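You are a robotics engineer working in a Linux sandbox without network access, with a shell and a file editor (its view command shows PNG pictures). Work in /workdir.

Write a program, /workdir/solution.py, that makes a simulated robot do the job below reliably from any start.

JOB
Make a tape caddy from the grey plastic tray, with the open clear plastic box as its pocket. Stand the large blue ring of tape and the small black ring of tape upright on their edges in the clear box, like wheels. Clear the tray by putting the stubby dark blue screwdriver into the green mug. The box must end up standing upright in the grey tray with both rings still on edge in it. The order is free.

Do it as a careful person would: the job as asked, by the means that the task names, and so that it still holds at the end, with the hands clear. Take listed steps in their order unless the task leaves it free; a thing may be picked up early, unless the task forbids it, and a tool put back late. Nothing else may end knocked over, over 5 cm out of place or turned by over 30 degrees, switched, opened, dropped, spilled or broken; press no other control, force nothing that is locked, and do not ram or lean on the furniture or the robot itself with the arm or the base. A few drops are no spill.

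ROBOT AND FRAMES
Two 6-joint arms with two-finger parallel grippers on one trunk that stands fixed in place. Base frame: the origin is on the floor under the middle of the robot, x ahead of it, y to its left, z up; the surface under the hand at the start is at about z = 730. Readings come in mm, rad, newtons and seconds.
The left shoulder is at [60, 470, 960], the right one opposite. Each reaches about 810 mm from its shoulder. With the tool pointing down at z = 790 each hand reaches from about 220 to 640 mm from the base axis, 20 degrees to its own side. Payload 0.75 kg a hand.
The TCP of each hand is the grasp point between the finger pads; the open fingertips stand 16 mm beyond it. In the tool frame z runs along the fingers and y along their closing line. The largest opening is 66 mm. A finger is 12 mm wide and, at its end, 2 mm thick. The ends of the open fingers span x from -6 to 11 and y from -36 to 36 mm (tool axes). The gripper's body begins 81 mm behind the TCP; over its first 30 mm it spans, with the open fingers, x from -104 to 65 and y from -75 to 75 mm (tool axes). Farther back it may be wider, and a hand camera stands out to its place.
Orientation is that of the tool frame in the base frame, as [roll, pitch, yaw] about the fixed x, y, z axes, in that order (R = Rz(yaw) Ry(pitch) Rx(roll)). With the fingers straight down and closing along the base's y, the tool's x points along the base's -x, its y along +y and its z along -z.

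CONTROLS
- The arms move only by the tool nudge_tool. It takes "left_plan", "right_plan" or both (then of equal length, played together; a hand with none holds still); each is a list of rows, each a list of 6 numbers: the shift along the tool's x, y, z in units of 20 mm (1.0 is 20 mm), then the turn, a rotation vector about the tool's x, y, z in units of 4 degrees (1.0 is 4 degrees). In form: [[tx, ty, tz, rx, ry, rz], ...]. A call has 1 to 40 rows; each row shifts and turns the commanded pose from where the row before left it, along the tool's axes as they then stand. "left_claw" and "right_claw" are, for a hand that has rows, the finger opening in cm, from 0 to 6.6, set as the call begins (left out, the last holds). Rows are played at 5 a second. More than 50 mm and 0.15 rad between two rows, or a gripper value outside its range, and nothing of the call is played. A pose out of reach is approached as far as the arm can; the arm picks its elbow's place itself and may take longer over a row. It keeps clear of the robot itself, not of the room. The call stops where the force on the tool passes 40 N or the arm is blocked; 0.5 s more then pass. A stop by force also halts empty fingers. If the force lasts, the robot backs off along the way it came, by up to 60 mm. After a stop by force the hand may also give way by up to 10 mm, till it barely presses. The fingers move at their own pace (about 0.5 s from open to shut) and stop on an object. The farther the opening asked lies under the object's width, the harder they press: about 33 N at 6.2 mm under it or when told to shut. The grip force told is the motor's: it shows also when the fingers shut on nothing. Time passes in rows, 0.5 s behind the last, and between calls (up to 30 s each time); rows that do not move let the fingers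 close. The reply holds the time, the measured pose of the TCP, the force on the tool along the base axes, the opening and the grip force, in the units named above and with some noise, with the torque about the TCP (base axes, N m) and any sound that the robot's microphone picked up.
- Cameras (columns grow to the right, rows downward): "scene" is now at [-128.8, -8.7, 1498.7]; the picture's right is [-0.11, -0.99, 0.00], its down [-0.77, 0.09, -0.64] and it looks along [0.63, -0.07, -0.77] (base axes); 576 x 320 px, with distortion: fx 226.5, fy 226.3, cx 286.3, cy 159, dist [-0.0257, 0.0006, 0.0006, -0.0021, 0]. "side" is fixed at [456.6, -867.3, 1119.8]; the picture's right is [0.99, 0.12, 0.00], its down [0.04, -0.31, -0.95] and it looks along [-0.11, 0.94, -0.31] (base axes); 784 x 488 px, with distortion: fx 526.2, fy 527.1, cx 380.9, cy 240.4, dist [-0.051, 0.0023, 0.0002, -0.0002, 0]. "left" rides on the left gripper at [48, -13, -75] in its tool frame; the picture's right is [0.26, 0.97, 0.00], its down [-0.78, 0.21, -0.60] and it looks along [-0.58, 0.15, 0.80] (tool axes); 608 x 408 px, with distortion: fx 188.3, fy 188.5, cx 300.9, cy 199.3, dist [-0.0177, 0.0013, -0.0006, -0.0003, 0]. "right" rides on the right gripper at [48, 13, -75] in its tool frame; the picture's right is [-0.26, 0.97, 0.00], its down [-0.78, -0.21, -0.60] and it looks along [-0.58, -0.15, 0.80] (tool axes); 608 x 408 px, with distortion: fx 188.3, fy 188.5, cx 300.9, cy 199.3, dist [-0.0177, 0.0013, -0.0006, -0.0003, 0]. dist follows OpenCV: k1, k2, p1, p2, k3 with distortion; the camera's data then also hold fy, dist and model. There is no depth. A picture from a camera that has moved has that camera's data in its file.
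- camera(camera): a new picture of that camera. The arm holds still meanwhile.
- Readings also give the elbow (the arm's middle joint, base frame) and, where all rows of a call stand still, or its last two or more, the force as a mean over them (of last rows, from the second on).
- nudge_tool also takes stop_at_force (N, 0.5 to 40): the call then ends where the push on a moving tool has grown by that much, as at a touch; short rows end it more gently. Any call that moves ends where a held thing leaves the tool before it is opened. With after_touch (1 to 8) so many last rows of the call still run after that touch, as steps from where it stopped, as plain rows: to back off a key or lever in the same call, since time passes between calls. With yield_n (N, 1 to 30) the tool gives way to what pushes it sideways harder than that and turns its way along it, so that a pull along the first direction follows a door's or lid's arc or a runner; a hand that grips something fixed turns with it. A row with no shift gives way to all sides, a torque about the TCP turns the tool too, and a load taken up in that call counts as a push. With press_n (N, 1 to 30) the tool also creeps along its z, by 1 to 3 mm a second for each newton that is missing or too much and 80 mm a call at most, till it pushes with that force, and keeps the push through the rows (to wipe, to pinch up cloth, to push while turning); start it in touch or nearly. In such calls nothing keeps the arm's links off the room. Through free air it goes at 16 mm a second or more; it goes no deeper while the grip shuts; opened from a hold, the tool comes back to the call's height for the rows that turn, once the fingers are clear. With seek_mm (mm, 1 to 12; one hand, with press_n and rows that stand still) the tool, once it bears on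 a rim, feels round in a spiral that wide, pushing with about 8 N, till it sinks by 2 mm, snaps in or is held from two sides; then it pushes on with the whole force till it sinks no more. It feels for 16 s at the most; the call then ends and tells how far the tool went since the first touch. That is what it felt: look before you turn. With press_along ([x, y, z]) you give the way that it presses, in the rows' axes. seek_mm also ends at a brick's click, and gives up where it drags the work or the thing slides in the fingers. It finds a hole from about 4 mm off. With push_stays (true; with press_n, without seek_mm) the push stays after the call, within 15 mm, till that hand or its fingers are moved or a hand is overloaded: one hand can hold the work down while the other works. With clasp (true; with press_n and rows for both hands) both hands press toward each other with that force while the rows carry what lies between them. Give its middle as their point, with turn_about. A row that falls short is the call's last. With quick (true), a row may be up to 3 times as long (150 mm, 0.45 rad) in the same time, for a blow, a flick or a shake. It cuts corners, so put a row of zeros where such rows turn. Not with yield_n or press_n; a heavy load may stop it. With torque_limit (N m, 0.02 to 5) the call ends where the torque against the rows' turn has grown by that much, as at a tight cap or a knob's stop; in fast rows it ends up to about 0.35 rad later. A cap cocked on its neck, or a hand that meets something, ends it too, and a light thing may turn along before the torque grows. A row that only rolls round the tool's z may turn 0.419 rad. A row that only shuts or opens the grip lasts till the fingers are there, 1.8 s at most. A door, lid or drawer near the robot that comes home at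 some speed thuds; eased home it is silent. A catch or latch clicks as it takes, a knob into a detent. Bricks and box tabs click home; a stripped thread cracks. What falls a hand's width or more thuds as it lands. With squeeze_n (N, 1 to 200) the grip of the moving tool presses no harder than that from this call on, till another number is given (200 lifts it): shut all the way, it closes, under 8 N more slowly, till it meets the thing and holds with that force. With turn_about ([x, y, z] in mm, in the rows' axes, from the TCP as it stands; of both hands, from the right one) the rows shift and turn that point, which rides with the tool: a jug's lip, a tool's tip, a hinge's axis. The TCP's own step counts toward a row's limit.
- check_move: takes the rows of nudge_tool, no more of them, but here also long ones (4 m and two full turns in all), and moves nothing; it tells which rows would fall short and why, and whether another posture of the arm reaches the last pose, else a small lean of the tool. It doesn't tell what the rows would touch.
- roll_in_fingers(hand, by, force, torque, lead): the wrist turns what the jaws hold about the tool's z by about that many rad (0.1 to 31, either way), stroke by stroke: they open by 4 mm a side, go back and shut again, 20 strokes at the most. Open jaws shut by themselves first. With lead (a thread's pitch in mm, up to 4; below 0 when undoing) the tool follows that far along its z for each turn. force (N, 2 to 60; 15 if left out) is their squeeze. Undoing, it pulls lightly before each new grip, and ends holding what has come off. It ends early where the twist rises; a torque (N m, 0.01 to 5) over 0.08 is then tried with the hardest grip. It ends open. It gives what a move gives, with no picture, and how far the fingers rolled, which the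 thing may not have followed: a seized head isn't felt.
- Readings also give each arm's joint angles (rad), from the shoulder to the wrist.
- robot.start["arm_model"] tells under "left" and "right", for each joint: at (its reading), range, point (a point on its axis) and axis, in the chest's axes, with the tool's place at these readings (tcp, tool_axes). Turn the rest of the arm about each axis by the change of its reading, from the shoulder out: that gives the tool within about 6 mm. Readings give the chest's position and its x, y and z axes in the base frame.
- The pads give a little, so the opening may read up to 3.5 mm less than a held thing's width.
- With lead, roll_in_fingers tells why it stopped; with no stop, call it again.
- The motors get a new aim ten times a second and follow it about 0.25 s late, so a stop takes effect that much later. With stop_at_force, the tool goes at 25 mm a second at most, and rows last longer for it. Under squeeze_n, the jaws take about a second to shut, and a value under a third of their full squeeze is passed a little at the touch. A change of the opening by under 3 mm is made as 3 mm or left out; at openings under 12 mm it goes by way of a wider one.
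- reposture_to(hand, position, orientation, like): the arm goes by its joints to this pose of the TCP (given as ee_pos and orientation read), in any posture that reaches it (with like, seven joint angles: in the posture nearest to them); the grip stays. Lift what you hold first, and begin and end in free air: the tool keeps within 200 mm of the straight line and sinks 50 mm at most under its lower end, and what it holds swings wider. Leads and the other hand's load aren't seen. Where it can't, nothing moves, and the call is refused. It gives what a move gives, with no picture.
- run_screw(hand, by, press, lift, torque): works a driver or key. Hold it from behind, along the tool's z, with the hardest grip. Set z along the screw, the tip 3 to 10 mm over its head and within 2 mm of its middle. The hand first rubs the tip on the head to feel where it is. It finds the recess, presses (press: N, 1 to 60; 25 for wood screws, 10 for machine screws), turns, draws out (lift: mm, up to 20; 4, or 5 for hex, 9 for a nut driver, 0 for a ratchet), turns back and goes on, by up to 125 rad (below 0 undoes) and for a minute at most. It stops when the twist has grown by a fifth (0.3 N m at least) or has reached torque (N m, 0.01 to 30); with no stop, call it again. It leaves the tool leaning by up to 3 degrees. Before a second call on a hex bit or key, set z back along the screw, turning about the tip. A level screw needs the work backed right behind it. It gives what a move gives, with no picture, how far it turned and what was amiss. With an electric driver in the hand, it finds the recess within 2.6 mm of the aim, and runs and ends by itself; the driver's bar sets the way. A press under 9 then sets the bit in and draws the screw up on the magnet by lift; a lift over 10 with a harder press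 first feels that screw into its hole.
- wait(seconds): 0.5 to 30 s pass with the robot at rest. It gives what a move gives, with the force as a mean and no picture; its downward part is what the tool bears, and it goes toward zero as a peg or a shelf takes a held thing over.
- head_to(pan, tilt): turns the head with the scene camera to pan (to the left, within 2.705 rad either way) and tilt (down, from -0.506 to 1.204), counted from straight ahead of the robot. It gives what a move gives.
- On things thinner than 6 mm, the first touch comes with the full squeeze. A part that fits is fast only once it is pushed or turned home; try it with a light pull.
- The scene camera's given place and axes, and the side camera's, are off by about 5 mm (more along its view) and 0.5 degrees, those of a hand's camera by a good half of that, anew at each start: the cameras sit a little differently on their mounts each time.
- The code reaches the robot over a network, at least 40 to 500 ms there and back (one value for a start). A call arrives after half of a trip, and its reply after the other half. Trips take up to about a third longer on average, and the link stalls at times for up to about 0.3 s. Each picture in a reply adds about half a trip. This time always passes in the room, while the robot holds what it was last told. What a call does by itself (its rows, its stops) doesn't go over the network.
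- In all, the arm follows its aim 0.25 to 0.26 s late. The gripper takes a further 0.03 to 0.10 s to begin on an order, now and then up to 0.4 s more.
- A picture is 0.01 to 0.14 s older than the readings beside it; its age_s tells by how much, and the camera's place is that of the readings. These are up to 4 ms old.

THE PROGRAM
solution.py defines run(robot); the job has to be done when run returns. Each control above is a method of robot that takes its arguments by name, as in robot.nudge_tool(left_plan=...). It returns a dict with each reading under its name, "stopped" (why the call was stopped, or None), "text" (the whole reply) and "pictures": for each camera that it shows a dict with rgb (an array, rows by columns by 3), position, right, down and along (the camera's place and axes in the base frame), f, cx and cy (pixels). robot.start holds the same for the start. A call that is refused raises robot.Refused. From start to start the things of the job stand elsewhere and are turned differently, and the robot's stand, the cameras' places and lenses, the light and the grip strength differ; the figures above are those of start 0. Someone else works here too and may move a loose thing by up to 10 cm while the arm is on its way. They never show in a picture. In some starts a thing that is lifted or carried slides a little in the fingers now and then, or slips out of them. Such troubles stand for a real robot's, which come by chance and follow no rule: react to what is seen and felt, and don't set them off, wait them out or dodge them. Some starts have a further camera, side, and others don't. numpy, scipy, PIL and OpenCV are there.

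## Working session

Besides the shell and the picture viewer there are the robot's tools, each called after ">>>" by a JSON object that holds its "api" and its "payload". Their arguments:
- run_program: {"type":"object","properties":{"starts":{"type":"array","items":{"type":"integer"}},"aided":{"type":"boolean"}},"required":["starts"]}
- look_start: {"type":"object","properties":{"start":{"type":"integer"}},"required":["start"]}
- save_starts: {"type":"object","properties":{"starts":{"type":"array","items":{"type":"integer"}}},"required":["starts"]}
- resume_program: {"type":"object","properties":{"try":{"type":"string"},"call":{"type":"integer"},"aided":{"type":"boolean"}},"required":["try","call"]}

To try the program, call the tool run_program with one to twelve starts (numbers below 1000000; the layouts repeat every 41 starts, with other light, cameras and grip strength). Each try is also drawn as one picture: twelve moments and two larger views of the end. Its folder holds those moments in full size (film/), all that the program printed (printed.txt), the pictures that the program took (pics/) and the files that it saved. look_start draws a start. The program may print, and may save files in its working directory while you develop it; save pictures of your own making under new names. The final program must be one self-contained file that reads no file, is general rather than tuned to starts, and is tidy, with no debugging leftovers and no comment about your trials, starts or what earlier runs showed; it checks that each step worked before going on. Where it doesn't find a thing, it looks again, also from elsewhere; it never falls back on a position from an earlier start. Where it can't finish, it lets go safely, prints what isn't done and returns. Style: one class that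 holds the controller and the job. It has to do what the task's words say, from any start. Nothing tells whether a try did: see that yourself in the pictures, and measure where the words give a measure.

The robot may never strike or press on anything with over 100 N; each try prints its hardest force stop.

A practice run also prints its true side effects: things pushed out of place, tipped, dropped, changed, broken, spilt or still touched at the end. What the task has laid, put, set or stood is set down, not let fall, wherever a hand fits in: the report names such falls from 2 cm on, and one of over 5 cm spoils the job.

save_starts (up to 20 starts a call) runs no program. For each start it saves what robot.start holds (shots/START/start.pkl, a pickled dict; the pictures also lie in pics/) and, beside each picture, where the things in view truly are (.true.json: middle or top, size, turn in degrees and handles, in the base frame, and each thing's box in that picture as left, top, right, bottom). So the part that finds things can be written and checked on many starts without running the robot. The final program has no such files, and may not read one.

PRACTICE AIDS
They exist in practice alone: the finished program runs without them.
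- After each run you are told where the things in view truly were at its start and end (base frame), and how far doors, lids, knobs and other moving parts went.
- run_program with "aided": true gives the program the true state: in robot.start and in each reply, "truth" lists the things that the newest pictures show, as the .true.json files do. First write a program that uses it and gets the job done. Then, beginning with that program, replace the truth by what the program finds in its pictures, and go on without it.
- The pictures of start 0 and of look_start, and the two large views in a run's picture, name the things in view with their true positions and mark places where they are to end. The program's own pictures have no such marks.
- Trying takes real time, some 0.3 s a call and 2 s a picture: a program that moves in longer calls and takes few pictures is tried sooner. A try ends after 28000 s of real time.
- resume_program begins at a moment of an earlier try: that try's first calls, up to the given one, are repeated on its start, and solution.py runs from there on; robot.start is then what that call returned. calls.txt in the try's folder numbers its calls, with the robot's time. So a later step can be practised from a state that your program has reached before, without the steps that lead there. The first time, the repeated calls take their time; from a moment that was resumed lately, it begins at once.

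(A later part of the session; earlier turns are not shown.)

```bash
cd /workdir; sed -n 1,430p dev/core.py
```

```text
"""Make a tape caddy: screwdriver into the mug, box into the tray, both rings on edge in the box.

Lengths are in mm. Poses are 4 x 4 matrices, small motions are six numbers (turn in rad, shift).
"""
from types import SimpleNamespace as Record

import cv2
import numpy as np
from numpy.linalg import inv, norm
from scipy.spatial.transform import Rotation

TABLE = 730.0
DEGREE = np.pi / 180
UPPER_ARM, FOREARM, HAND = 305.9, 300.0, 199.8
JOINT_LOW = np.array([-2.9, -1.0, 0.42, -2.9, 0.3, -2.95])
JOINT_HIGH = np.array([2.9, 1.36, 2.7, 2.9, 2.1, 2.95])
BLUE, DARK, GREEN, FAINT, HAZE = range(5)
PAD = np.array([3.0, 0, 8])
CELL, MAP_CORNER, MAP_SHAPE = 5, np.array([0, -900]), (200, 360)
MARGINS = (0, 5, 10, 15, 20, 30)
LEVER = np.array([100, 100, 100, 1, 1, 1])
WORKSPACE = (500, -160), (310, 580)
NO_MATCH = Record(quality=0, seen=0, score=0)
STRONGEST = np.array([np.inf, np.inf, np.inf, 10, 14])
ALWAYS, NEVER = np.array([0, 0, 0, 1.0]), np.array([0, 0, 0, -1.0])


def rigid(rotation, position):
    pose = np.zeros(np.shape(position)[:-1] + (4, 4))
    pose[..., :3, :3], pose[..., :3, 3], pose[..., 3, 3] = rotation, position, 1
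    return pose


def frame(x=0, y=0, z=0, yaw=0, pitch=0, roll=0):
    """The pose with this place and these angles (degrees); arrays give an array of poses."""
    values = np.stack(np.broadcast_arrays(x, y, z, yaw, pitch, roll), -1).astype(float)
    turn = Rotation.from_euler("ZYX", values[..., 3:].reshape(-1, 3), degrees=True)
    return rigid(turn.as_matrix().reshape(values.shape[:-1] + (3, 3)), values[..., :3])


def frames(**choices):
    """The poses for all combinations of the given choices."""
    grids = np.meshgrid(*choices.values(), indexing="ij")
    return frame(**{name: grid.ravel() for name, grid in zip(choices, grids)})


def twist(motion):
    return rigid(Rotation.from_rotvec(motion[..., :3]).as_matrix(), motion[..., 3:])


def untwist(pose):
    return np.concatenate([Rotation.from_matrix(pose[..., :3, :3]).as_rotvec(), pose[..., :3, 3]], -1)


def adjoint(pose):
    """Carries a small motion from the pose's own axes into its parent's."""
    turn = pose[:3, :3]
    return np.block([[turn, 0 * turn], [np.cross(pose[:3, 3], turn.T).T, turn]])


def apply(pose, points):
    return points @ np.swapaxes(pose[..., :3, :3], -1, -2) + pose[..., None, :3, 3]


def apart(pose, others):
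    """How much poses differ, with a turn counted as the shift that it causes at a hand's length."""
    return norm(untwist(inv(pose) @ others) * LEVER, axis=-1)


def variances(turn, shift):
    return np.diag(np.r_[np.ones(3) * turn * DEGREE, np.ones(3) * shift] ** 2)


def outline(half, radius, step=7.0):
    """Centres of curvature and headings of the normals around a rounded rectangle."""
    corners = np.array(half) * [[1, 1], [-1, 1], [-1, -1], [1, -1], [1, 1]]
    count = max(4, round(radius * np.pi / 2 / step))
    rows = []
    for k in range(4):
        rows += [(*corners[k], (k + (i + 0.5) / count) * np.pi / 2, np.pi / 4 / count) for i in range(count)]
        run = corners[k + 1] - corners[k]
        pieces = int(norm(run) / step)
        rows += [(*(corners[k] + run * (i + 0.5) / pieces), (k + 1) * np.pi / 2, 0) for i in range(pieces)]
    rows = np.array(rows)
    return rows[:, :2], rows[:, 2], rows[:, 3]


def around(heading, radial, axial):
    return np.c_[radial * np.cos(heading), radial * np.sin(heading), axial + 0 * heading]


def edge_rows(points, tangents, left, right, channel, sign):
    """Edge samples. One is seen where just one of the faces beside it looks at the camera."""
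    planes = [np.tile(face, (len(points), 1)) if np.ndim(face) == 1
              else np.c_[face, -np.sum(face * points, 1)] for face in (left, right)]
    return np.c_[points, tangents, planes[0], planes[1], np.tile([channel, sign, np.inf], (len(points), 1))]


def nearby(rows):
    """Marks edge samples as fine detail that shows only from close by."""
    return np.c_[rows[:, :-1], np.full(len(rows), 330)]


def loop(radius, height, channel, sign, half=(0, 0), angles=(None, 90), step=7.0):
    """A closed line with a contrast across it, seen from between two angles off the shape's axis."""
    centres, heading, _ = outline(half, radius, step)
    points = np.c_[centres, 0 * heading] + around(heading, radius, height)
    right, left = (NEVER if angle is None else around(heading, -np.cos(angle * DEGREE), np.sin(angle * DEGREE))
                   for angle in angles)
    return edge_rows(points, around(heading + np.pi / 2, 1, 0), left, right, channel, sign)


def shell(profile, channel, half=(0, 0), step=7.0):
    """The possible silhouette of a body whose profile (radius, height) is swept round an outline."""
    profile = np.array(profile, float)
    centres, heading, facet = outline(half, profile[:, 0].max(), step)
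    base = np.c_[centres, 0 * heading]
    runs = np.diff(profile, axis=0)
    normals = np.r_[[[0, -1]], runs[:, ::-1] * [1, -1], [[0, 1]]]
    rows = [edge_rows(base + around(heading, *corner), around(heading + np.pi / 2, 1, 0),
                      around(heading, *normals[i + 1]), around(heading, *normals[i]), channel, 1)
            for i, corner in enumerate(profile)]
    for corner, run, normal in zip(profile, runs, normals[1:]):
        pieces = max(1, round(norm(run) / step))
        for i in range(pieces):
            points = base + around(heading, *(corner + run * (i + 0.5) / pieces))
            rows.append(edge_rows(points, around(heading, *run), around(heading - facet, *normal),
                                  around(heading + facet, *normal), channel, 1)[facet > 0])
    return np.vstack(rows)


def hold(rest, pads, opening, release, widths, cost=0, threaded=False, entry=None):
    """A way of gripping, given by poses of the pads over the spot that the thing rests on.

    A threaded grip has a finger through a ring's hole; the entry is a waypoint just before the grip.
    """
    return Record(grips=inv(rest) @ pads.reshape(-1, 4, 4) @ frame(*-PAD), opening=opening, release=release,
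                  widths=widths, cost=cost, threaded=threaded, entry=frame() if entry is None else entry)


def make_ring(name, radius, core, width, channel, tint):
    small, flat, upright = core < 30, frame(z=width / 2), frame(z=radius, pitch=90)
    heading = outline((0, 0), core, radius / 7)[1]
    holes = np.vstack([edge_rows(around(heading, core, side * width / 2), around(heading + np.pi / 2, 1, 0),
                                 np.array([0, 0, side, -width / 2 - 70]), NEVER, channel, -side) for side in (1, -1)])
    edges = [shell([(radius, -width / 2), (radius, width / 2)], channel, step=radius / 7),
             nearby(holes) if small else holes]
    walls = frames(y=(radius + core - 3) / 2 * np.array([-1, 1]), z=[14.5], pitch=[148, 154, 180, 206, 212])
    holds = [hold(upright, frame(z=2 * radius - 0.88 * (radius - core), yaw=90, pitch=180), 66,
                  width + (9 if small else 20), (width - 5, width + 3)),
             hold(flat, walls, *((28, 26) if small else (42, 40)), (radius - core - 4, radius - core + 9),
                  cost=3 * small, threaded=True)]
    if small:
        holds.append(hold(flat, frames(z=[13], pitch=[210, 214]), 66, 66, (2 * radius - 6, 2 * radius + 2),
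                          entry=frame(pitch=-212) @ frame(x=28) @ frame(pitch=212)))
    return Record(name=name, edges=np.vstack(edges), radius=radius, width=width, tint=(channel, tint),
                  sure=0.82 if small else 0.7, rough=0.5, rests=[(flat, 0), (upright, 180)], holds=holds,
                  symmetry=frames(yaw=np.arange(0, 360, 12), roll=[0, 180]), leans=frames(pitch=[12, 32, 52, 72]))


def make_driver():
    profile, rest = [(9, -5), (13.5, -2), (13, 6), (16.5, 18), (18, 31), (16, 41), (9, 47)], frame(z=16.5, pitch=90)
    grip, collar = shell(profile, DARK, step=5), shell(profile, BLUE, step=5)
    edges = [grip[grip[:, 2] > 6.5], collar[collar[:, 2] < 5.5], shell([(2.8, -47.5), (2.8, -33)], DARK, step=4),
             nearby(loop(13, 6.5, BLUE, -1, angles=(None, 170), step=5))]
    handle = frames(x=[26], z=[15], yaw=[0, 180], pitch=[138, 144, 152, 165, 180, 195, 208, 218])
    shaft = frame(x=-26, z=16, yaw=[0, 0, 0, 180, 180, 180], pitch=[145, 150, 155, 205, 210, 215])
    return Record(name="screwdriver", edges=np.vstack(edges), radius=48, tint=(BLUE, 1.5), sure=0.62, rough=1.5,
                  rests=[(rest, 360)], symmetry=frames(yaw=[0, -10, 10]), leans=frames(pitch=[50, 70, 90, 110, 130]),
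                  holds=[hold(rest, handle, 54, 54, (24, 40)),
                         hold(rest, shaft, 36, 16, (1.5, 10), cost=np.repeat([2.5, 1], 3))])


def make_box():
    edges = [loop(24.6, 59, HAZE, 1, (57, 21), (-89, 15)), nearby(loop(22.3, 59, FAINT, -1, (57, 21), (-89, 22))),
             loop(22.8, 60, FAINT, -1, (57, 21), (22, 89)), nearby(loop(19.2, 56.5, FAINT, 1, (57, 21), (-75, 8))),
             loop(14, 9, FAINT, -1, (54, 18), (-45, 18)), loop(17.5, 3, HAZE, 1, (54, 18), (8, 89))]
    walls = frames(x=[-25, 0, 25], y=[-38], z=[45], roll=[10])[:, None] @ frames(
        yaw=[0, 180], pitch=[154, 172, 188, 198, 206, 214])
    cost = np.repeat([0.4, 0, 0.4], 12) + np.tile([2, 0.3, 0, 0, 0, 0], 6)
    return Record(name="box", edges=np.vstack(edges), radius=88, tint=(FAINT, -99), sure=0.56, rough=1.0,
                  rests=[(frame(), 180)], symmetry=frames(yaw=[0, 180]), inside=(75, 40), height=61,
                  leans=frame(pitch=[12, 0], roll=[0, 16]), holds=[hold(frame(), walls, 36, 24, (1.5, 12), cost)])


def job_things():
    """The things' edges and colours, grips, and ways of resting, each with the turn after which it repeats."""
    wall = shell([(36.5, 2), (40, 92)], DARK)
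    rims = [loop(38.9, 94, DARK, -1, angles=(-10, 89)), loop(36.2, 93.6, DARK, 1, angles=(-60, 60))]
    tray = Record(name="tray", edges=shell([(11, 0), (14, 32)], DARK, (86, 61), 10), tint=(DARK, -0.6), sure=0.65,
                  rough=1.0, rests=[(frame(), 180)], inside=(97, 72), height=32)
    mug = Record(name="mug", edges=np.vstack([wall[wall[:, 2] < 90], *rims]), tint=(GREEN, 3), sure=0.56,
                 rough=1.0, rests=[(frame(), 0)], inside=35, height=95)
    return [tray, make_ring("blue ring", 55.8, 41.6, 25, BLUE, 2.5), make_ring("black ring", 31, 20.7, 19, DARK, 4),
            mug, make_driver(), make_box()]


def finger_lines(width):
    """Per finger, the ends of its tip edge, inner edge and outer edge as the hand camera sees them."""
    ends = np.array([[15.22, 0.27, 18.06], [5.77, -0.14, 14.86], [4.12, -1.48, 28.93],
                     [-26.14, 6.61, -56.56], [19.58, 22.93, -35.64], [4.91, -4.19, 32.92]])
    return [((ends + [0, width / 2, 0]) * [1, side, 1]).reshape(3, 2, 3) for side in (-1, 1)]


def finger_edges(width):
    rows = []
    for side, lines in zip((-1, 1), finger_lines(width)):
        for (a, b), span in zip(lines, ((0.3, 0.7, 3), (0.08, 0.8, 10), (0.25, 0.93, 10))):
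            points = a + np.linspace(*span)[:, None] * (b - a)
            rows.append(edge_rows(points, np.tile((b - a) * side, (len(points), 1)), ALWAYS, NEVER, DARK, 1))
    return np.vstack(rows)


def finger_points(width):
    sections = np.array([[-80, -26, 24, 7, 30], [-57, -26, 24, 6.6, 30], [-35, -19, 20, 4.5, 23], [16, -4, 10, 0, 2.5]])
    rows = [[np.interp(z, sections[:, 0], column) for column in sections.T] for z in range(-80, 17, 12)]
    return np.array([[x, side * (width / 2 + y), z] for z, *spans in rows
                     for x in spans[:2] for y in spans[2:] for side in (-1, 1)])


def hand_points(side):
    """Points on the gripper's body: rail, camera, camera bracket and wrist."""
    blocks = [frames(x=[-28, 4, 36], y=np.linspace(-75, 75, 9), z=[-81, -111]),
              frames(x=[36, 50, 64], y=side * 13 + np.array([-14, 0, 14]), z=[-64, -90]),
              frames(x=[-106, -86, -66], y=[-24, 0, 24], z=[-95, -130]),
              frames(yaw=np.arange(0, 360, 45), z=np.arange(-240, -120, 28)) @ frame(x=36)]
    return np.vstack([block[:, :3, 3] for block in blocks])


class Failed(Exception):
    """A step did not work out; the job goes on from what is seen next."""


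class Caddy:
    def __init__(self, robot):
        self.robot = robot
        self.reading = robot.start
        self.things = job_things()
        self.tray, self.blue, self.black, self.mug, self.driver, self.box = self.things
        for thing in self.things:
            thing.pose, thing.mark, thing.tried, thing.bumps = None, None, [], 0
            thing.carried, thing.checked, thing.lost, thing.propped = False, False, False, False
            thing.body = np.unique(thing.edges[:, :3].round(), axis=0)
        self.mug.body = np.vstack([self.mug.body, loop(68, 75, DARK, 1)[:, :3]])
        self.driver.holder, self.box.holder = self.mug, self.tray
        self.black.holder = self.blue.holder = self.box
        self.clutter = np.zeros(MAP_SHAPE, np.float32)
        self.errors, self.prior, self.covariance = np.zeros(0), np.zeros((0, 0)), np.zeros((0, 0))
        self.sightings, self.views, self.whites = [], [], {}
        self.scene_slots = self.add_unknowns(variances(0.5, 5))
        self.right, self.left = self.hands = [self.make_hand(name) for name in ("right", "left")]

    # ---------------------------------------------------------------- arms

    def make_hand(self, name):
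        start = self.robot.start
        hand = Record(name=name, held=None, hold=None, grip=None, bias=np.zeros((2, 6)), aligned=False,
                      body=hand_points(1 if name == "right" else -1),
                      shoulder=np.array(start["arm_model"][name]["point"][1]) + start["chest position"])
        spread = np.r_[np.array([0.8, 0.6, 0.6, 2.5, 1.8, 2.8]) * DEGREE, 4, 4, 4, [0.2 * DEGREE] * 3, 3, 2.5, 3.5]
        hand.slots = self.add_unknowns(np.diag(spread ** 2))
        hand.command = self.read_pose(hand)
        hand.mount = inv(hand.command) @ self.told_pose(start["pictures"][name])
        return hand

    def read_pose(self, hand):
        turn = Rotation.from_euler("xyz", self.reading[hand.name + "_orientation"])
        return rigid(turn.as_matrix(), np.array(self.reading[hand.name + "_ee_pos"]))

    def width(self, hand):
        return self.reading[hand.name + "_width"]

    @staticmethod
    def forward(hand, joints):
        """The tool pose that the robot reads at these joint angles."""
        q = np.moveaxis(joints, -1, 0) / DEGREE
        return (frame(*hand.shoulder, yaw=q[0], pitch=q[1]) @ frame(z=UPPER_ARM, pitch=q[2])
                @ frame(z=FOREARM, yaw=q[3], pitch=q[4]) @ frame(z=HAND, yaw=q[5]))

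    @staticmethod
    def inverse(hand, pose):
        """Joint angles for tool poses as read, with the elbow up; out of reach the arm is straight."""
        wrist = pose[..., :3, 3] - HAND * pose[..., :3, 2] - hand.shoulder
        heading = np.arctan2(wrist[..., 1], wrist[..., 0])
        bend = np.arccos(np.clip((np.sum(wrist ** 2, -1) - UPPER_ARM ** 2 - FOREARM ** 2)
                                 / (2 * UPPER_ARM * FOREARM), -1, 1))
        lean = (np.arctan2(norm(wrist[..., :2], axis=-1), wrist[..., 2])
                - np.arctan2(FOREARM * np.sin(bend), UPPER_ARM + FOREARM * np.cos(bend)))
        rest = np.swapaxes(frame(yaw=heading / DEGREE, pitch=(lean + bend) / DEGREE), -1, -2) @ pose
        return np.stack([heading, lean, bend, np.arctan2(rest[..., 1, 2], rest[..., 0, 2]),
                         np.arccos(np.clip(rest[..., 2, 2], -1, 1)),
                         np.arctan2(rest[..., 2, 1], -rest[..., 2, 0])], -1)

    def true_pose(self, hand, joints, errors=None):
        errors = self.errors[hand.slots] if errors is None else errors
        return rigid(np.eye(3), errors[..., 6:9]) @ self.forward(hand, joints + errors[..., :6])

    def joints_for(self, hand, pose):
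        errors = self.errors[hand.slots]
        return self.inverse(hand, frame(*-errors[6:9]) @ pose) - errors[:6]

    def joints(self, hand):
        return self.inverse(hand, self.read_pose(hand))

    def tool(self, hand):
        return self.true_pose(hand, self.joints(hand))

    # ---------------------------------------------------------------- calibration

    def add_unknowns(self, covariance):
        """Makes room for more errors to be estimated, and returns their places."""
        old, new = len(self.errors), len(covariance)
        self.errors = np.r_[self.errors, np.zeros(new)]
        self.prior, self.covariance = np.pad(self.prior, (0, new)), np.pad(self.covariance, (0, new))
        self.prior[old:, old:], self.covariance[old:, old:] = inv(covariance), covariance
        return np.arange(old, old + new)

    def locate(self, view):
        """Sets the view's camera pose, how it changes with each error, and how uncertain it is."""
        view.slots = view.hand.slots if view.hand else self.scene_slots
        trials = self.errors[view.slots] + 1e-5 * np.eye(len(view.slots) + 1, len(view.slots), -1)
        base = self.true_pose(view.hand, view.joints, trials) @ view.hand.mount if view.hand else view.told
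        poses = base @ twist(trials[:, -6:])
        view.pose, view.slopes = poses[0], untwist(inv(poses[0]) @ poses[1:]).T / 1e-5
        view.doubt = view.slopes @ self.covariance[np.ix_(view.slots, view.slots)] @ view.slopes.T

    def note(self, view, thing, match, trusted):
        """Keeps a sighting of a resting thing; if a trusted one shows it moved, it becomes a new landmark."""
        lever = adjoint(inv(match.pose) @ view.pose)
        wobble = lever @ variances(0.15, 0.8) @ lever.T + variances(0.3, 0.4)
        information = match.information * 0.3 * match.quality ** 4
        weight = np.linalg.solve(np.eye(6) + information @ wobble, information)
        for fresh in (thing.mark is None, True):
            if fresh and not trusted:
                return
            if fresh:
                slots = self.add_unknowns(self.freedom(match.rest, 100, 60, match.propped))
                thing.mark = Record(pose=match.rest, slots=slots)
            slots = np.r_[view.slots, thing.mark.slots]
            slopes = np.c_[-lever @ view.slopes, np.eye(6)]
            miss = match.pull - untwist(inv(match.pose) @ thing.mark.pose @ twist(self.errors[thing.mark.slots]))
            doubt = slopes @ self.covariance[np.ix_(slots, slots)] @ slopes.T
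            if fresh or miss @ np.linalg.solve(np.eye(6) + weight @ doubt, weight @ miss) < 40:
                break
        self.sightings.append((slots, slopes, miss + slopes @ self.errors[slots], weight))
        self.calibrate()
        self.locate(view)

    def calibrate(self):
        """Fits the arms' and cameras' errors and the things' places to all sightings so far."""
        for turn in range(4):
            normal, pull = self.prior.copy(), np.zeros(len(self.errors))
            for slots, slopes, goal, weight in self.sightings:
                miss = goal - slopes @ self.errors[slots]
                weighted = slopes.T @ weight / (1 + (turn > 0) * miss @ weight @ miss / 20)
                normal[np.ix_(slots, slots)] += weighted @ slopes
                pull[slots] += weighted @ goal
            self.covariance = inv(normal)
            self.errors = self.covariance @ pull
        for thing in self.things:
            if thing.mark:
                thing.pose = thing.mark.pose @ twist(self.errors[thing.mark.slots])

    def calibrate_fingers(self, view):
        """Ties a hand's camera to its fingers, as they show against the table."""
        self.locate(view)
        tool = self.true_pose(view.hand, view.joints)
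        match = self.fit(Record(**{**vars(view), "hidden": view.hidden * 0}), finger_edges(view.width), 0, tool,
                         variances(0.3, 4), (14, 10, 6, 3, 3, 2))
        if match.quality > 0.5:
            slots, slopes = view.slots[-6:], -adjoint(inv(match.pose) @ view.pose)
            goal = match.pull - untwist(inv(match.pose) @ tool) + slopes @ self.errors[slots]
            weight = np.linalg.solve(np.eye(6) + match.information @ variances(0.1, 0.4), match.information)
            self.sightings.append((slots, slopes, goal, weight))
        return match.quality > 0.5

    # ---------------------------------------------------------------- pictures

    @staticmethod
    def told_pose(picture):
        axes = Rotation.from_matrix(np.array([picture["right"], picture["down"], picture["along"]]).T)
        return rigid(axes.as_matrix(), np.array(picture["position"]))

    def take(self, hand=None):
        name = hand.name if hand else "scene"
        return self.make_view(self.robot.camera(camera=name)["pictures"][name], hand)

    def make_view(self, picture, hand):
        """A picture without distortion, as contrast channels, with the fingers marked as hiding."""
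        lens = np.array([[picture["f"], 0, picture["cx"]], [0, picture.get("fy", picture["f"]), picture["cy"]],
                         [0, 0, 1]])
        rgb = cv2.undistort(picture["rgb"].astype(np.float32), lens, np.array(picture.get("dist", [0.0] * 5)))
        view = Record(hand=hand, lens=lens, told=self.told_pose(picture), hidden=np.ones(rgb.shape[:2], np.uint8))
        view.hidden[3:-3, 3:-3] = 0
        if hand:
            view.joints, view.width = self.inverse(hand, view.told @ inv(hand.mount)), self.width(hand)
        self.locate(view)
        if hand:
            self.hide_fingers(view)
        view.covered = view.hidden
        rgb = cv2.GaussianBlur(rgb, (0, 0), 0.7)
        colour = rgb / self.table_white(view, rgb)
        red, green, blue = np.moveaxis(colour, -1, 0)
        light = colour.mean(2)
        view.channels = np.dstack([np.maximum(blue - red, 0) / (light + 0.35) / 0.075, -np.log(red + 0.25) / 0.08,
                                   (green - (red + blue) / 2) / (light + 0.15) / 0.05, -np.log(light + 0.05) / 0.008,
                                   -np.log(np.abs(light - 0.8) + 0.2) / 0.024])
        view.bare = (light > 0.68) & (np.ptp(colour, axis=2) < 0.16)
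        return view

    def hide_fingers(self, view):
        mask = np.zeros_like(view.hidden)
        for tip, inner, outer in finger_lines(view.width):
            ends = np.array([outer[0], outer[0] + 0.8 * (outer[1] - outer[0]), tip[0], tip[1],
                             inner[0] + 0.2 * (inner[1] - inner[0]), inner[1]])
            corners = self.pixels(view, apply(self.true_pose(view.hand, view.joints), ends))[0]
            corners[[0, -1]] += 20 * (corners[[0, -1]] - corners[[1, -2]])
            cv2.fillConvexPoly(mask, cv2.convexHull(corners.round().astype(np.int32)), 1)
        view.hidden |= cv2.dilate(mask, np.ones((11, 11), np.uint8))

    def table_white(self, view, rgb):
        """The table's colour in this camera, from its first picture."""
        name = view.hand.name if view.hand else "scene"
        if name not in self.whites:
            spots = frames(x=np.arange(300, 650, 10), y=np.arange(-450, 300, 10), z=TABLE)[:, :3, 3]
            place, shown = self.pixels(view, spots)
            colours = rgb[place[shown, 1].astype(int), place[shown, 0].astype(int)]
            self.whites[name] = np.median(colours[colours.sum(1) >= np.median(colours.sum(1))], 0)
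        return self.whites[name]
```

```bash
cd /workdir; sed -n 430,850p dev/core.py
```

```text
    @staticmethod
    def pixels(view, points):
        """Where points lie in a picture, and whether they are in its open part."""
        local = (points - view.pose[:3, 3]) @ (view.pose[:3, :3] @ view.lens.T)
        place = local[..., :2] / np.maximum(local[..., 2:], 1)
        cell = np.clip(place + 0.5, 0, np.array(view.hidden.shape[::-1]) - 1).astype(int)
        return place, (local[..., 2] > 20) & (view.hidden[cell[..., 1], cell[..., 0]] == 0)

    def trace(self, view, edges, poses):
        """The edge samples that show at each of these poses, with their outward normals in the picture."""
        eyes = inv(poses) @ view.pose[:, 3]
        sides = (eyes @ edges[:, 6:10].T > 0).astype(np.int8) - (eyes @ edges[:, 10:14].T > 0)
        which, sample = np.nonzero(sides * (norm(eyes, axis=1, keepdims=True) < edges[:, 16]))
        points = apply(poses, edges[:, :3])[which, sample]
        tangents = (edges[:, 3:6] @ np.swapaxes(poses[:, :3, :3], 1, 2))[which, sample]
        planes = np.cross(points - view.pose[:3, 3], tangents) * sides[which, sample, None]
        normals = planes @ view.pose[:3, :2]
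        size = norm(normals, axis=1, keepdims=True) + 1e-9
        place, shown = self.pixels(view, points)
        return Record(which=which, points=points, place=place, shown=shown, normals=normals / size,
                      planes=planes / size, channel=edges[sample, 14].astype(int), sign=edges[sample, 15])

    @staticmethod
    def slopes_across(view, line, reach):
        """The contrast across each edge sample, in half-pixel steps along its normal."""
        steps = np.arange(-reach - 1.5, reach + 1.51, 0.5)
        spots = (line.place[:, None] + steps[:, None] * line.normals[:, None]).astype(np.float32)
        along = np.float32(line.normals[:, None, ::-1] * [1, -1] * (2 if view.hand else 0.7))
        values = sum(cv2.remap(view.channels, spots + side * along, None, cv2.INTER_LINEAR) for side in (-1, 0, 1))
        values = values[np.arange(len(spots)), :, line.channel] / 3
        hidden = cv2.remap(view.hidden, spots, None, cv2.INTER_NEAREST, borderValue=1)[:, 2:-2]
        return (values[:, :-4] - values[:, 4:]) / 2 * line.sign[:, None] * (hidden == 0)

    def find_edges(self, view, line, reach):
        """How far along each normal the likeliest edge lies, and how strong it is."""
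        slope, steps = self.slopes_across(view, line, reach), np.arange(-reach, reach + 0.1, 0.5)
        before, peak, after = slope[:, :-2], slope[:, 1:-1], slope[:, 2:]
        strength = np.maximum(peak, 0) * (peak >= before) * (peak > after) * (before * after != 0)
        strength *= peak < STRONGEST[line.channel, None]
        best = np.arange(len(slope)), np.argmax(strength / (strength + 1.5) * (1 - 0.5 * (steps / reach) ** 2), 1)
        bend = np.minimum(before[best] - 2 * peak[best] + after[best], -1e-6)
        offset = steps[best[1]] + np.clip((before[best] - after[best]) / bend / 4, -0.5, 0.5)
        return offset, strength[best]

    def fit(self, view, edges, rough, start, doubt, reaches=(7, 5, 3, 3)):
        """Lays a shape on the picture's edges, moving it no more than its doubt makes likely."""
        pose, prior = start, inv(doubt)
        for reach in reaches:
            line = self.trace(view, edges, pose[None])
            if line.shown.sum() < 12:
                return NO_MATCH
            depth = (line.points - view.pose[:3, 3]) @ view.pose[:3, 2]
            planes = line.planes @ pose[:3, :3] * (view.lens[0, 0] / np.maximum(depth, 20))[:, None]
            leeway = np.hypot(1, rough * norm(planes, axis=1))
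            offset, strength = self.find_edges(view, line, reach + round(np.median(leeway[line.shown]) - 1))
            slopes = np.c_[np.cross(apply(inv(pose), line.points), planes), planes]
            shaded = (line.points[:, 2] < TABLE + 6) & (line.channel < FAINT)
            worth = line.shown * np.where(shaded, 0.1, 1)
            trust = worth * np.clip(strength - 0.25, 0, 1) * min(1, 60 / worth.sum())
            strayed, step = untwist(inv(start) @ pose), np.zeros(6)
            for turn in range(6):
                scale = np.maximum(0.8 * leeway, reach * 0.6 ** turn)
                weight = trust / leeway ** 2 / (1 + ((offset - slopes @ step) / scale) ** 2) ** 2
                information, pull = slopes.T * weight @ slopes / 0.6, slopes.T @ (weight * offset) / 0.6
                step = np.linalg.solve(information + prior, pull - prior @ strayed)
            pose = pose @ twist(step)
        close = np.abs(offset - slopes @ step) < leeway * np.where(shaded, 2.2, 1.1)
        agree = close * np.clip(2 * strength - 0.5, 0, 1)
        line.place += (slopes @ step)[:, None] * line.normals
        contrast = self.slopes_across(view, line, 0)[:, 1]
        signed = np.clip(contrast / 0.8, -1, 1) * (contrast < STRONGEST[line.channel])
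        quality, seen = (signed + agree) @ worth / worth.sum() / 2, line.shown.mean()
        strayed = untwist(inv(start) @ pose)
        return Record(pose=pose, quality=quality, seen=seen, information=information,
                      score=quality * seen ** 0.3 - strayed @ prior @ strayed / 200,
                      pull=np.linalg.solve(information + prior / 100, pull - information @ step))

    def vote(self, view, edges, poses, step):
        """How well the picture's edges back each pose, give or take a step."""
        distance = np.median(norm(poses[:, :3, 3] - view.pose[:3, 3], axis=1))
        slack = int(np.clip(round(0.7 * step * view.lens[0, 0] / distance), 1, 6))
        maps = np.zeros((5, 16) + view.hidden.shape, np.uint8)
        for channel in np.unique(edges[:, 14]).astype(int):
            smooth = cv2.GaussianBlur(view.channels[..., channel], (0, 0), 0.3 * slack)
            across, down = (cv2.Sobel(smooth, cv2.CV_32F, *order) / -8 for order in ((1, 0), (0, 1)))
            size = np.hypot(across, down) + 1e-6
            peak = cv2.dilate(size, np.ones((3, 3), np.uint8))
            crest = (size >= 0.8 * peak) & (peak < STRONGEST[channel])
            strength = (np.clip(1.3 * size - 0.3, 0, 1) * 255 * crest).astype(np.uint8)
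            for k, angle in enumerate(np.arange(16) * np.pi / 8):
                facing = across * np.cos(angle) + down * np.sin(angle) > 0.93 * size
                maps[channel, k] = cv2.dilate(strength * facing, np.ones((2 * slack + 1,) * 2, np.uint8))
        scores = []
        for part in np.array_split(poses, 1 + len(poses) * len(edges) // 600000):
            line = self.trace(view, edges, part)
            outward, cell = (line.normals * line.sign[:, None])[line.shown], (line.place[line.shown] + 0.5).astype(int)
            sector = np.round(np.arctan2(outward[:, 1], outward[:, 0]) * 8 / np.pi).astype(int) % 16
            backing = maps[line.channel[line.shown], sector, cell[:, 1], cell[:, 0]] / 255 - 0.35
            scores.append(np.bincount(line.which[line.shown], backing, len(part))
                          / np.maximum(np.bincount(line.which, minlength=len(part)), 1))
        return np.concatenate(scores)

    # ---------------------------------------------------------------- finding things

    @staticmethod
    def freedom(pose, shift, turn, propped):
        """The doubt about a resting thing: it may shift and turn; only a propped one may also tip and rise."""
        axes, (tip, rise) = np.kron(np.eye(2), pose[:3, :3]), (15, 20) if propped else (0.4, 0.5)
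        return axes.T @ variances(np.array([tip, tip, turn]), np.array([shift, shift, rise])) @ axes

    @staticmethod
    def beyond(holder, points):
        """How far points lie outside the opening of the tray, the box or the mug, seen from above."""
        if holder.pose is None:
            return np.full(np.shape(points)[:-1], np.inf)
        local = np.abs((points - holder.pose[:3, 3]) @ holder.pose[:3, :2])
        return (local - holder.inside).max(-1) if np.ndim(holder.inside) else norm(local, axis=-1) - holder.inside

    def support(self, thing, points):
        """The height of what a thing rests on at these places."""
        holders = [holder for holder in (self.tray, self.box) if holder is not thing and thing is not self.tray]
        return TABLE + sum(4.0 * (self.beyond(holder, points) < 0) for holder in holders)

    def settled(self, thing, pose):
        """The resting pose nearest to this one."""
        rest = max((rest for rest, _ in thing.rests), key=lambda r: -abs(abs(r[2, 2]) - abs(pose[2, 2])))
        axis = pose[:3, 2]
        level = np.array([0, 0, np.sign(axis[2])]) if abs(rest[2, 2]) > 0.5 else axis * [1, 1, 0] / norm(axis[:2])
        turn = Rotation.from_rotvec(np.cross(axis, level) * np.arccos(min(1, axis @ level))
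                                    / max(norm(np.cross(axis, level)), 1e-9)).as_matrix()
        return rigid(turn @ pose[:3, :3], np.r_[pose[:2, 3], self.support(thing, pose[:3, 3]) + rest[2, 3]])

    def fit_resting(self, view, thing, pose, propped):
        lever = adjoint(inv(pose) @ view.pose)
        doubt = lever @ (view.doubt + variances(0.2, 1)) @ lever.T + self.freedom(pose, 8, 8, propped)
        match = self.fit(view, thing.edges, thing.rough, pose, doubt, (10, 7) * propped + (7, 5, 3, 3))
        if match.quality:
            level = self.settled(thing, match.pose)
            match.propped = propped and bool(apart(level, match.pose) > 10)
            match.rest = match.pose if match.propped else level
            if apply(match.rest, thing.body)[:, 2].min() < TABLE - 8:
                return NO_MATCH
        return match

    @staticmethod
    def attitudes(thing, propped):
        """Sets of poses of a thing over a spot: as it rests there, or leaning on or lying upon something."""
        for rest, period in thing.rests:
            yield frame(yaw=np.arange(-period / 2, period / 2 + 1e-6, 10)) @ rest, False
        if propped:
            poses = frames(yaw=np.arange(0, 360, 15))[:, None] @ thing.leans
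            lowest = apply(poses, thing.body)[..., 2].min(-1)
            for lift in (0, 25, 55):
                yield (frame(z=lift - lowest) @ poses).reshape(-1, 4, 4), True

    def believable(self, view, thing, points):
        """Whether a view is from near enough and, for the clear box, steep enough to tell a thing's place."""
        rays = view.pose[:3, 3] - points - [0, 0, 20]
        lengths = norm(rays, axis=-1)
        return (lengths < 380) & (rays[..., 2] > lengths * (0.75 if thing is self.box else 0.2))

    def search(self, view, thing, centre, span):
        """The best match for a thing resting anyhow within a span about a centre."""
        step = 6 if max(span) < 150 else 8
        spots = frames(x=centre[0] + np.arange(-span[0], span[0] + 1, step),
                       y=centre[1] + np.arange(-span[1], span[1] + 1, step))
        spots[:, 2, 3] = self.support(thing, spots[:, :3, 3])
        middles = spots[:, :3, 3] + [0, 0, 25]
        place = self.pixels(view, middles)[0]
        shown = np.all((place > 0) & (place < view.hidden.shape[::-1]), 1)
        if view.hand:
            shown &= self.believable(view, thing, spots[:, :3, 3])
        plain = (view.channels[..., thing.tint[0]] < thing.tint[1]) | (view.hidden > 0)
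        away = cv2.distanceTransform(plain.astype(np.uint8), cv2.DIST_L2, 3)[tuple(place[shown].astype(int).T[::-1])]
        spots = spots[shown][away * norm(middles[shown] - view.pose[:3, 3], axis=1) / view.lens[0, 0] < 55]
        matches = [NO_MATCH]
        for attitudes, propped in self.attitudes(thing, thing.propped and view.hand) if len(spots) else []:
            poses = (spots[:, None] @ attitudes).reshape(-1, 4, 4)
            scores = self.vote(view, thing.edges[::2 + propped], poses, step)
            for _ in range(4):
                best = poses[np.argmax(scores)]
                if scores.max() < 0.05:
                    break
                matches.append(self.fit_resting(view, thing, best, propped))
                matches[-1].score -= 0.1 * propped * bool(matches[-1].quality)
                scores[norm((poses - best)[:, :3] * [40, 40, 40, 1], axis=(1, 2)) < 18] = 0
        return max(matches, key=lambda match: match.score * (match.seen > 0.5))

    def cover(self, view, thing):
        """The part of a picture that a thing may cover."""
        mask, points = np.zeros_like(view.hidden), apply(thing.pose, thing.edges[:, :3])
        points = points[(points - view.pose[:3, 3]) @ view.pose[:3, 2] > 20]
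        if len(points):
            cv2.fillConvexPoly(mask, cv2.convexHull(self.pixels(view, points)[0].astype(np.int32)), 1)
        return cv2.dilate(mask, np.ones((5, 5), np.uint8))

    def hide_others(self, view, thing):
        """Marks the parts of a picture where other things may cover this one."""
        view.hidden, eye = view.covered.copy(), view.pose[:3, 3]
        for other in (self.blue, self.black, self.mug, self.driver):
            if other is thing or other.pose is None or other.carried or thing.pose is None:
                continue
            if other is self.driver and self.in_place(other):
                continue
            if thing is self.box or thing is self.tray or norm(other.pose[:3, 3] - eye) < norm(thing.pose[:3, 3] - eye):
                view.hidden |= self.cover(view, other)

    def recognise(self, view, thing, wanted):
        """A thing's match where it is expected or, if it is wanted or has gone from there, farther off."""
        self.hide_others(view, thing)
        areas = [WORKSPACE] * wanted
        if thing.pose is not None:
            centre = thing.pose[:2, 3]
            match = self.fit_resting(view, thing, thing.pose, thing.propped and bool(view.hand))
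            shortfall = 0.2 if match.seen > 0.7 else 0.35 if wanted and match.seen > 0.45 else np.inf
            gone = match.quality < thing.sure - shortfall and bool(self.believable(view, thing, thing.pose[:3, 3]))
            if gone or (wanted and match.quality < 0.8):
                other = self.search(view, thing, centre, (45, 45))
                match = other if other.quality > thing.sure and other.score > match.score + 0.04 else match
            if match.seen > 0.35 and match.quality > thing.sure - 0.11:
                return match
            thing.checked, thing.lost = thing.checked and not gone, thing.lost or gone
            if match.seen < 0.5 and not thing.lost:
                return None
            areas = [(centre, (130, 130))] * (gone or wanted) + areas
        for centre, span in areas:
            match = self.search(view, thing, centre, span)
            if match.seen > 0.6 and match.quality > thing.sure:
                return match
        return None

    def collar_in_mug(self, view):
        """Whether the screwdriver is not known to be elsewhere, and its dark blue collar shows in the mug."""
        if not (self.driver.pose is None or self.driver.lost or self.in_place(self.driver)):
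            return False
        spots = apply(self.mug.pose, frames(x=np.arange(-33, 34, 2), y=np.arange(-33, 34, 2), z=93)[:, :3, 3])
        place, shown = self.pixels(view, spots[self.beyond(self.mug, spots) < -2])
        colours = view.channels[tuple((place[shown] + 0.5).astype(int).T[::-1])]
        return np.sum((colours[:, BLUE] > 3) & (colours[:, DARK] > 2)) > 0.025 * len(place)

    def observe(self, view, wanted):
        """Follows all things that the view shows, searches it for the wanted ones, and names those seen."""
        seen = []
        for thing in self.things:
            if thing is self.driver and not thing.carried and self.mug.name in seen and self.collar_in_mug(view):
                thing.pose, thing.mark = self.mug.pose @ frame(z=54, pitch=180), None
                thing.checked, thing.lost, thing.propped = True, False, False
                seen.append(thing.name)
            elif not (thing.carried or (thing is self.driver and thing.checked and self.in_place(thing))):
                match = self.recognise(view, thing, thing.name in wanted)
                if match:
                    close = bool(self.believable(view, thing, match.rest[:3, 3]))
                    self.note(view, thing, match, close or (thing.name in wanted and not view.hand))
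                    if close:
                        thing.checked, thing.lost, thing.propped = True, False, match.propped
                        seen.append(thing.name)
        view.hidden = view.covered
        return seen

    def look(self, hand=None, *wanted):
        """Takes a picture, learns all it can from it, and tells whether the wanted things were seen."""
        view = self.take(hand)
        if hand and hand.held:
            self.check_grip(view)
        elif hand and not hand.aligned:
            hand.aligned = self.calibrate_fingers(view)
        seen = self.observe(view, [thing.name for thing in wanted])
        self.views.append(Record(**{**vars(view), "channels": None}))
        return all(thing.name in seen for thing in wanted)

    def check_grip(self, view):
        """Measures how the held thing sits in the fingers."""
        hand, thing = view.hand, view.hand.held
        tool = self.true_pose(hand, view.joints)
        lever = adjoint(hand.grip @ frame(*PAD))
        doubt = lever @ variances(np.array([4, 8, 4]), np.array([5, 1.5, 5])) @ lever.T
        matches = [NO_MATCH]
        for slides in (frames(x=[0]), frames(x=[-7, 0, 7], z=[0, 8], pitch=[-40, -25, -12, 0, 12, 25, 40])):
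            if max(match.quality for match in matches) < thing.sure + 0.05:
                matches += [self.fit(view, thing.edges, thing.rough, start, doubt, (16, 10, 6, 4, 3))
                            for start in tool @ frame(*PAD) @ slides @ inv(hand.grip @ frame(*PAD))]
        best = max(matches, key=lambda match: match.score)
        if best.quality > thing.sure - 0.12:
            hand.grip = inv(best.pose) @ tool
        elif view.width < 1:
            raise Failed(f"the {self.unload(hand).name} is no longer in the fingers")
        thing.pose = tool @ inv(hand.grip)
        if thing is not self.box:
            view.covered = view.covered | self.cover(view, thing)

    def viewpoint(self, hand, thing, point):
        """A clear pose that shows a point from above, beside any load, unlike the hand's latest views."""
        aims = frames(x=[-15], y=[-100, 100], z=[170, 210]) if hand.held else frames(z=[150, 190])
        attitudes = frames(yaw=np.arange(0, 360, 20), pitch=[150, 165, 180, 195, 210, 225])
        poses = (frame(*point) @ attitudes[:, None] @ inv(aims)).reshape(-1, 4, 4)
        joints, rays = self.joints_for(hand, poses), (poses @ hand.mount)[:, :3, 3] - point
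        cost = self.strain(hand, poses, 66) + np.minimum(self.strain(hand, frame(z=-45) @ poses, 66), 4)
        cost += 0.15 * np.abs(joints - self.joints(hand)).max(1)
        cost += 12 * np.maximum(0, 0.88 - rays[:, 2] / norm(rays, axis=1))
        sight = point + rays[:, None] * np.linspace(0.1, 0.5, 17)[:, None]
        cost += 1.5 * (self.heights(0, thing)[self.cells(sight)] > sight[..., 2] + 20).any(1)
        if hand.held:
            cost[self.clearance(self.heights(), apply(poses @ inv(hand.grip), hand.held.body[::3])) < 15] = np.inf
        for view in self.views[-8:]:
            if view.hand is hand:
                cost += np.exp(-norm((joints - view.joints) * [2, 1, 1, 2, 2, 0.7], axis=1))
        return Record(hand=hand, pose=poses[np.argmin(cost)], cost=cost.min() + 1.5 * self.parked(hand))

    def visit(self, thing, point, hands):
        """Looks for a thing at a place, with the hand that gets the better view."""
        best = min((self.viewpoint(hand, thing, point) for hand in hands), key=lambda option: option.cost)
        if not np.isfinite(best.cost):
            return False
        self.make_way(best.hand)
        self.travel(best.hand, best.pose)
        return self.look(best.hand, thing)

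    def seek(self, thing):
        """Looks for a thing where it was; then, lying anyhow, where the head shows it and all over the table."""
        for from_head in (False, True):
            if from_head:
                thing.lost, thing.propped = True, bool(thing.tried)
                self.park(*self.hands)
                self.look(None, thing)
            if thing.pose is not None and any(self.visit(thing, thing.pose[:3, 3], self.hands) for _ in range(3)):
                return True
        spots = frames(x=[330, 560], y=[-650, -450, -250, -50, 130, 300], z=TABLE)[:, :3, 3]
        spots = sorted(spots, key=lambda spot: spot[1] if thing.pose is None else norm(spot - thing.pose[:3, 3]))
        return any(self.visit(thing, spot, self.hands) for spot in spots)

    def verify(self, *things):
        """Seeks those of the things that have not been seen since they may last have moved."""
        return all(thing.checked or self.seek(thing) for thing in things)

    def survey(self):
        """Finds the things, maps the table and learns both arms' errors from a round of views."""
        for hand in self.hands:
            self.attempt(self.take_over, hand)
        self.attempt(self.park, *self.hands)
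        self.order(self.robot.head_to, pan=-0.1, tilt=0.9)
        self.look(None, *self.things)
        for hand, things in ((self.left, [self.mug, self.blue, self.mug, self.blue]),
                             (self.right, [self.box, self.tray, self.black, self.blue, self.driver, self.box])):
            for thing in things:
                self.map_table()
                if thing.pose is not None:
                    self.attempt(self.visit, thing, thing.pose[:3, 3], [hand])

    # ---------------------------------------------------------------- free space

    @staticmethod
    def cells(points):
        index = np.clip((points[..., :2] - MAP_CORNER) / CELL + 0.5, 0, np.array(MAP_SHAPE) - 1).astype(int)
        return index[..., 0], index[..., 1]

    @staticmethod
    def widen(heights, margin):
        size = 2 * round(margin / CELL) + 1
        return cv2.dilate(heights, cv2.getStructuringElement(cv2.MORPH_ELLIPSE, (size, size)))

    def map_table(self):
        """Finds how high other objects may stand at each place: up to where bare table shows behind."""
        self.clutter[:] = 300
        for thing in self.things:
            if thing.pose is not None:
                mask = np.zeros(MAP_SHAPE, np.uint8)
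                corners = np.stack(self.cells(apply(thing.pose, thing.edges[:, :3]))[::-1], 1)
                self.clutter[self.widen(cv2.fillConvexPoly(mask, cv2.convexHull(corners), 1), 12) > 0] = 0
        for view in self.views:
            self.locate(view)
            bare = cv2.erode(view.bare.astype(np.uint8), np.ones((2 + bool(view.hand),) * 2, np.uint8)) > 0
            for height in (0, 10, 20, 30, 45, 60, 80, 100, 125, 150, 180, 220):
                index = np.argwhere(self.clutter > height * 1.15)
                points = np.c_[index * CELL + MAP_CORNER, np.full(len(index), TABLE + height)]
                place, free = self.pixels(view, points)
                free[free] = bare[tuple((place[free] + 0.5).astype(int).T[::-1])]
                self.clutter[tuple(index[free].T)] = height * 1.15

    def heights(self, limit=300, without=None):
        """The map of all that stands on the table, with unknown objects cut off at a limit."""
        heights = np.minimum(self.clutter, limit) + np.float32(TABLE)
        heights[:165 // CELL + 1] = 835
        for thing in self.things:
            if thing.pose is not None and thing is not without and not thing.carried:
                points = apply(thing.pose, thing.body)
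                np.maximum.at(heights, self.cells(points), points[:, 2])
        return cv2.morphologyEx(heights, cv2.MORPH_CLOSE, np.ones((2, 2), np.uint8))

    def clearance(self, heights, points):
        """The least distance of each set of points from the map, up to the widest margin."""
        widened = np.dstack([self.widen(heights, margin) for margin in MARGINS])
        over = (points[..., 2:].astype(np.float32) - widened[self.cells(points)]).min(-2)
        return np.minimum(np.maximum(over, (-np.inf, *MARGINS[:-1])).min(-1), MARGINS[-1])

    def strain(self, hand, poses, opening, without=None):
        """How awkward tool poses are for reach and room; infinite where they are impossible."""
        cost = np.full(poses.shape[:-2], np.inf)
        able = poses[..., 2, 2] < -0.1
        if not able.any():
            return cost
        joints = self.joints_for(hand, poses[able])
        room = np.minimum(joints - JOINT_LOW, JOINT_HIGH - joints)
        cost[able] = np.where(room.min(-1) < 0, np.inf,
                              np.maximum(0, 1 - room / 0.3) ** 2 @ [1, 1, 3, 1, 1, 1] + 0.05 * joints[:, 3] ** 2)
        for limit, worst in ((30, np.inf), (300, 3)):
            heights = self.heights(limit, without)
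            for points, allowance, least, good in ((hand.body, 0, 4, 25), (finger_points(opening), 6, 0, 10)):
                able = np.isfinite(cost)
                gap = self.clearance(heights - allowance, apply(poses[able], points))
                cost[able] += np.where(gap < least, worst, 1.5 * np.maximum(0, 1 - gap / good) ** 2)
        return cost

    def rim_strain(self, hand, poses, opening, holder):
        """How near tool poses come to the wall of the holder that they reach into."""
        points = apply(poses, np.vstack([hand.body, finger_points(opening)]))
        outside = self.beyond(holder, points)
        gap = np.maximum(np.abs(outside - 9) - 9, points[..., 2] - holder.pose[2, 3] - holder.height).min(-1)
        return np.where(gap < -3, np.inf, 2 * np.maximum(0, 1 - gap / 10) ** 2)

    def open_spots(self, thing):
```

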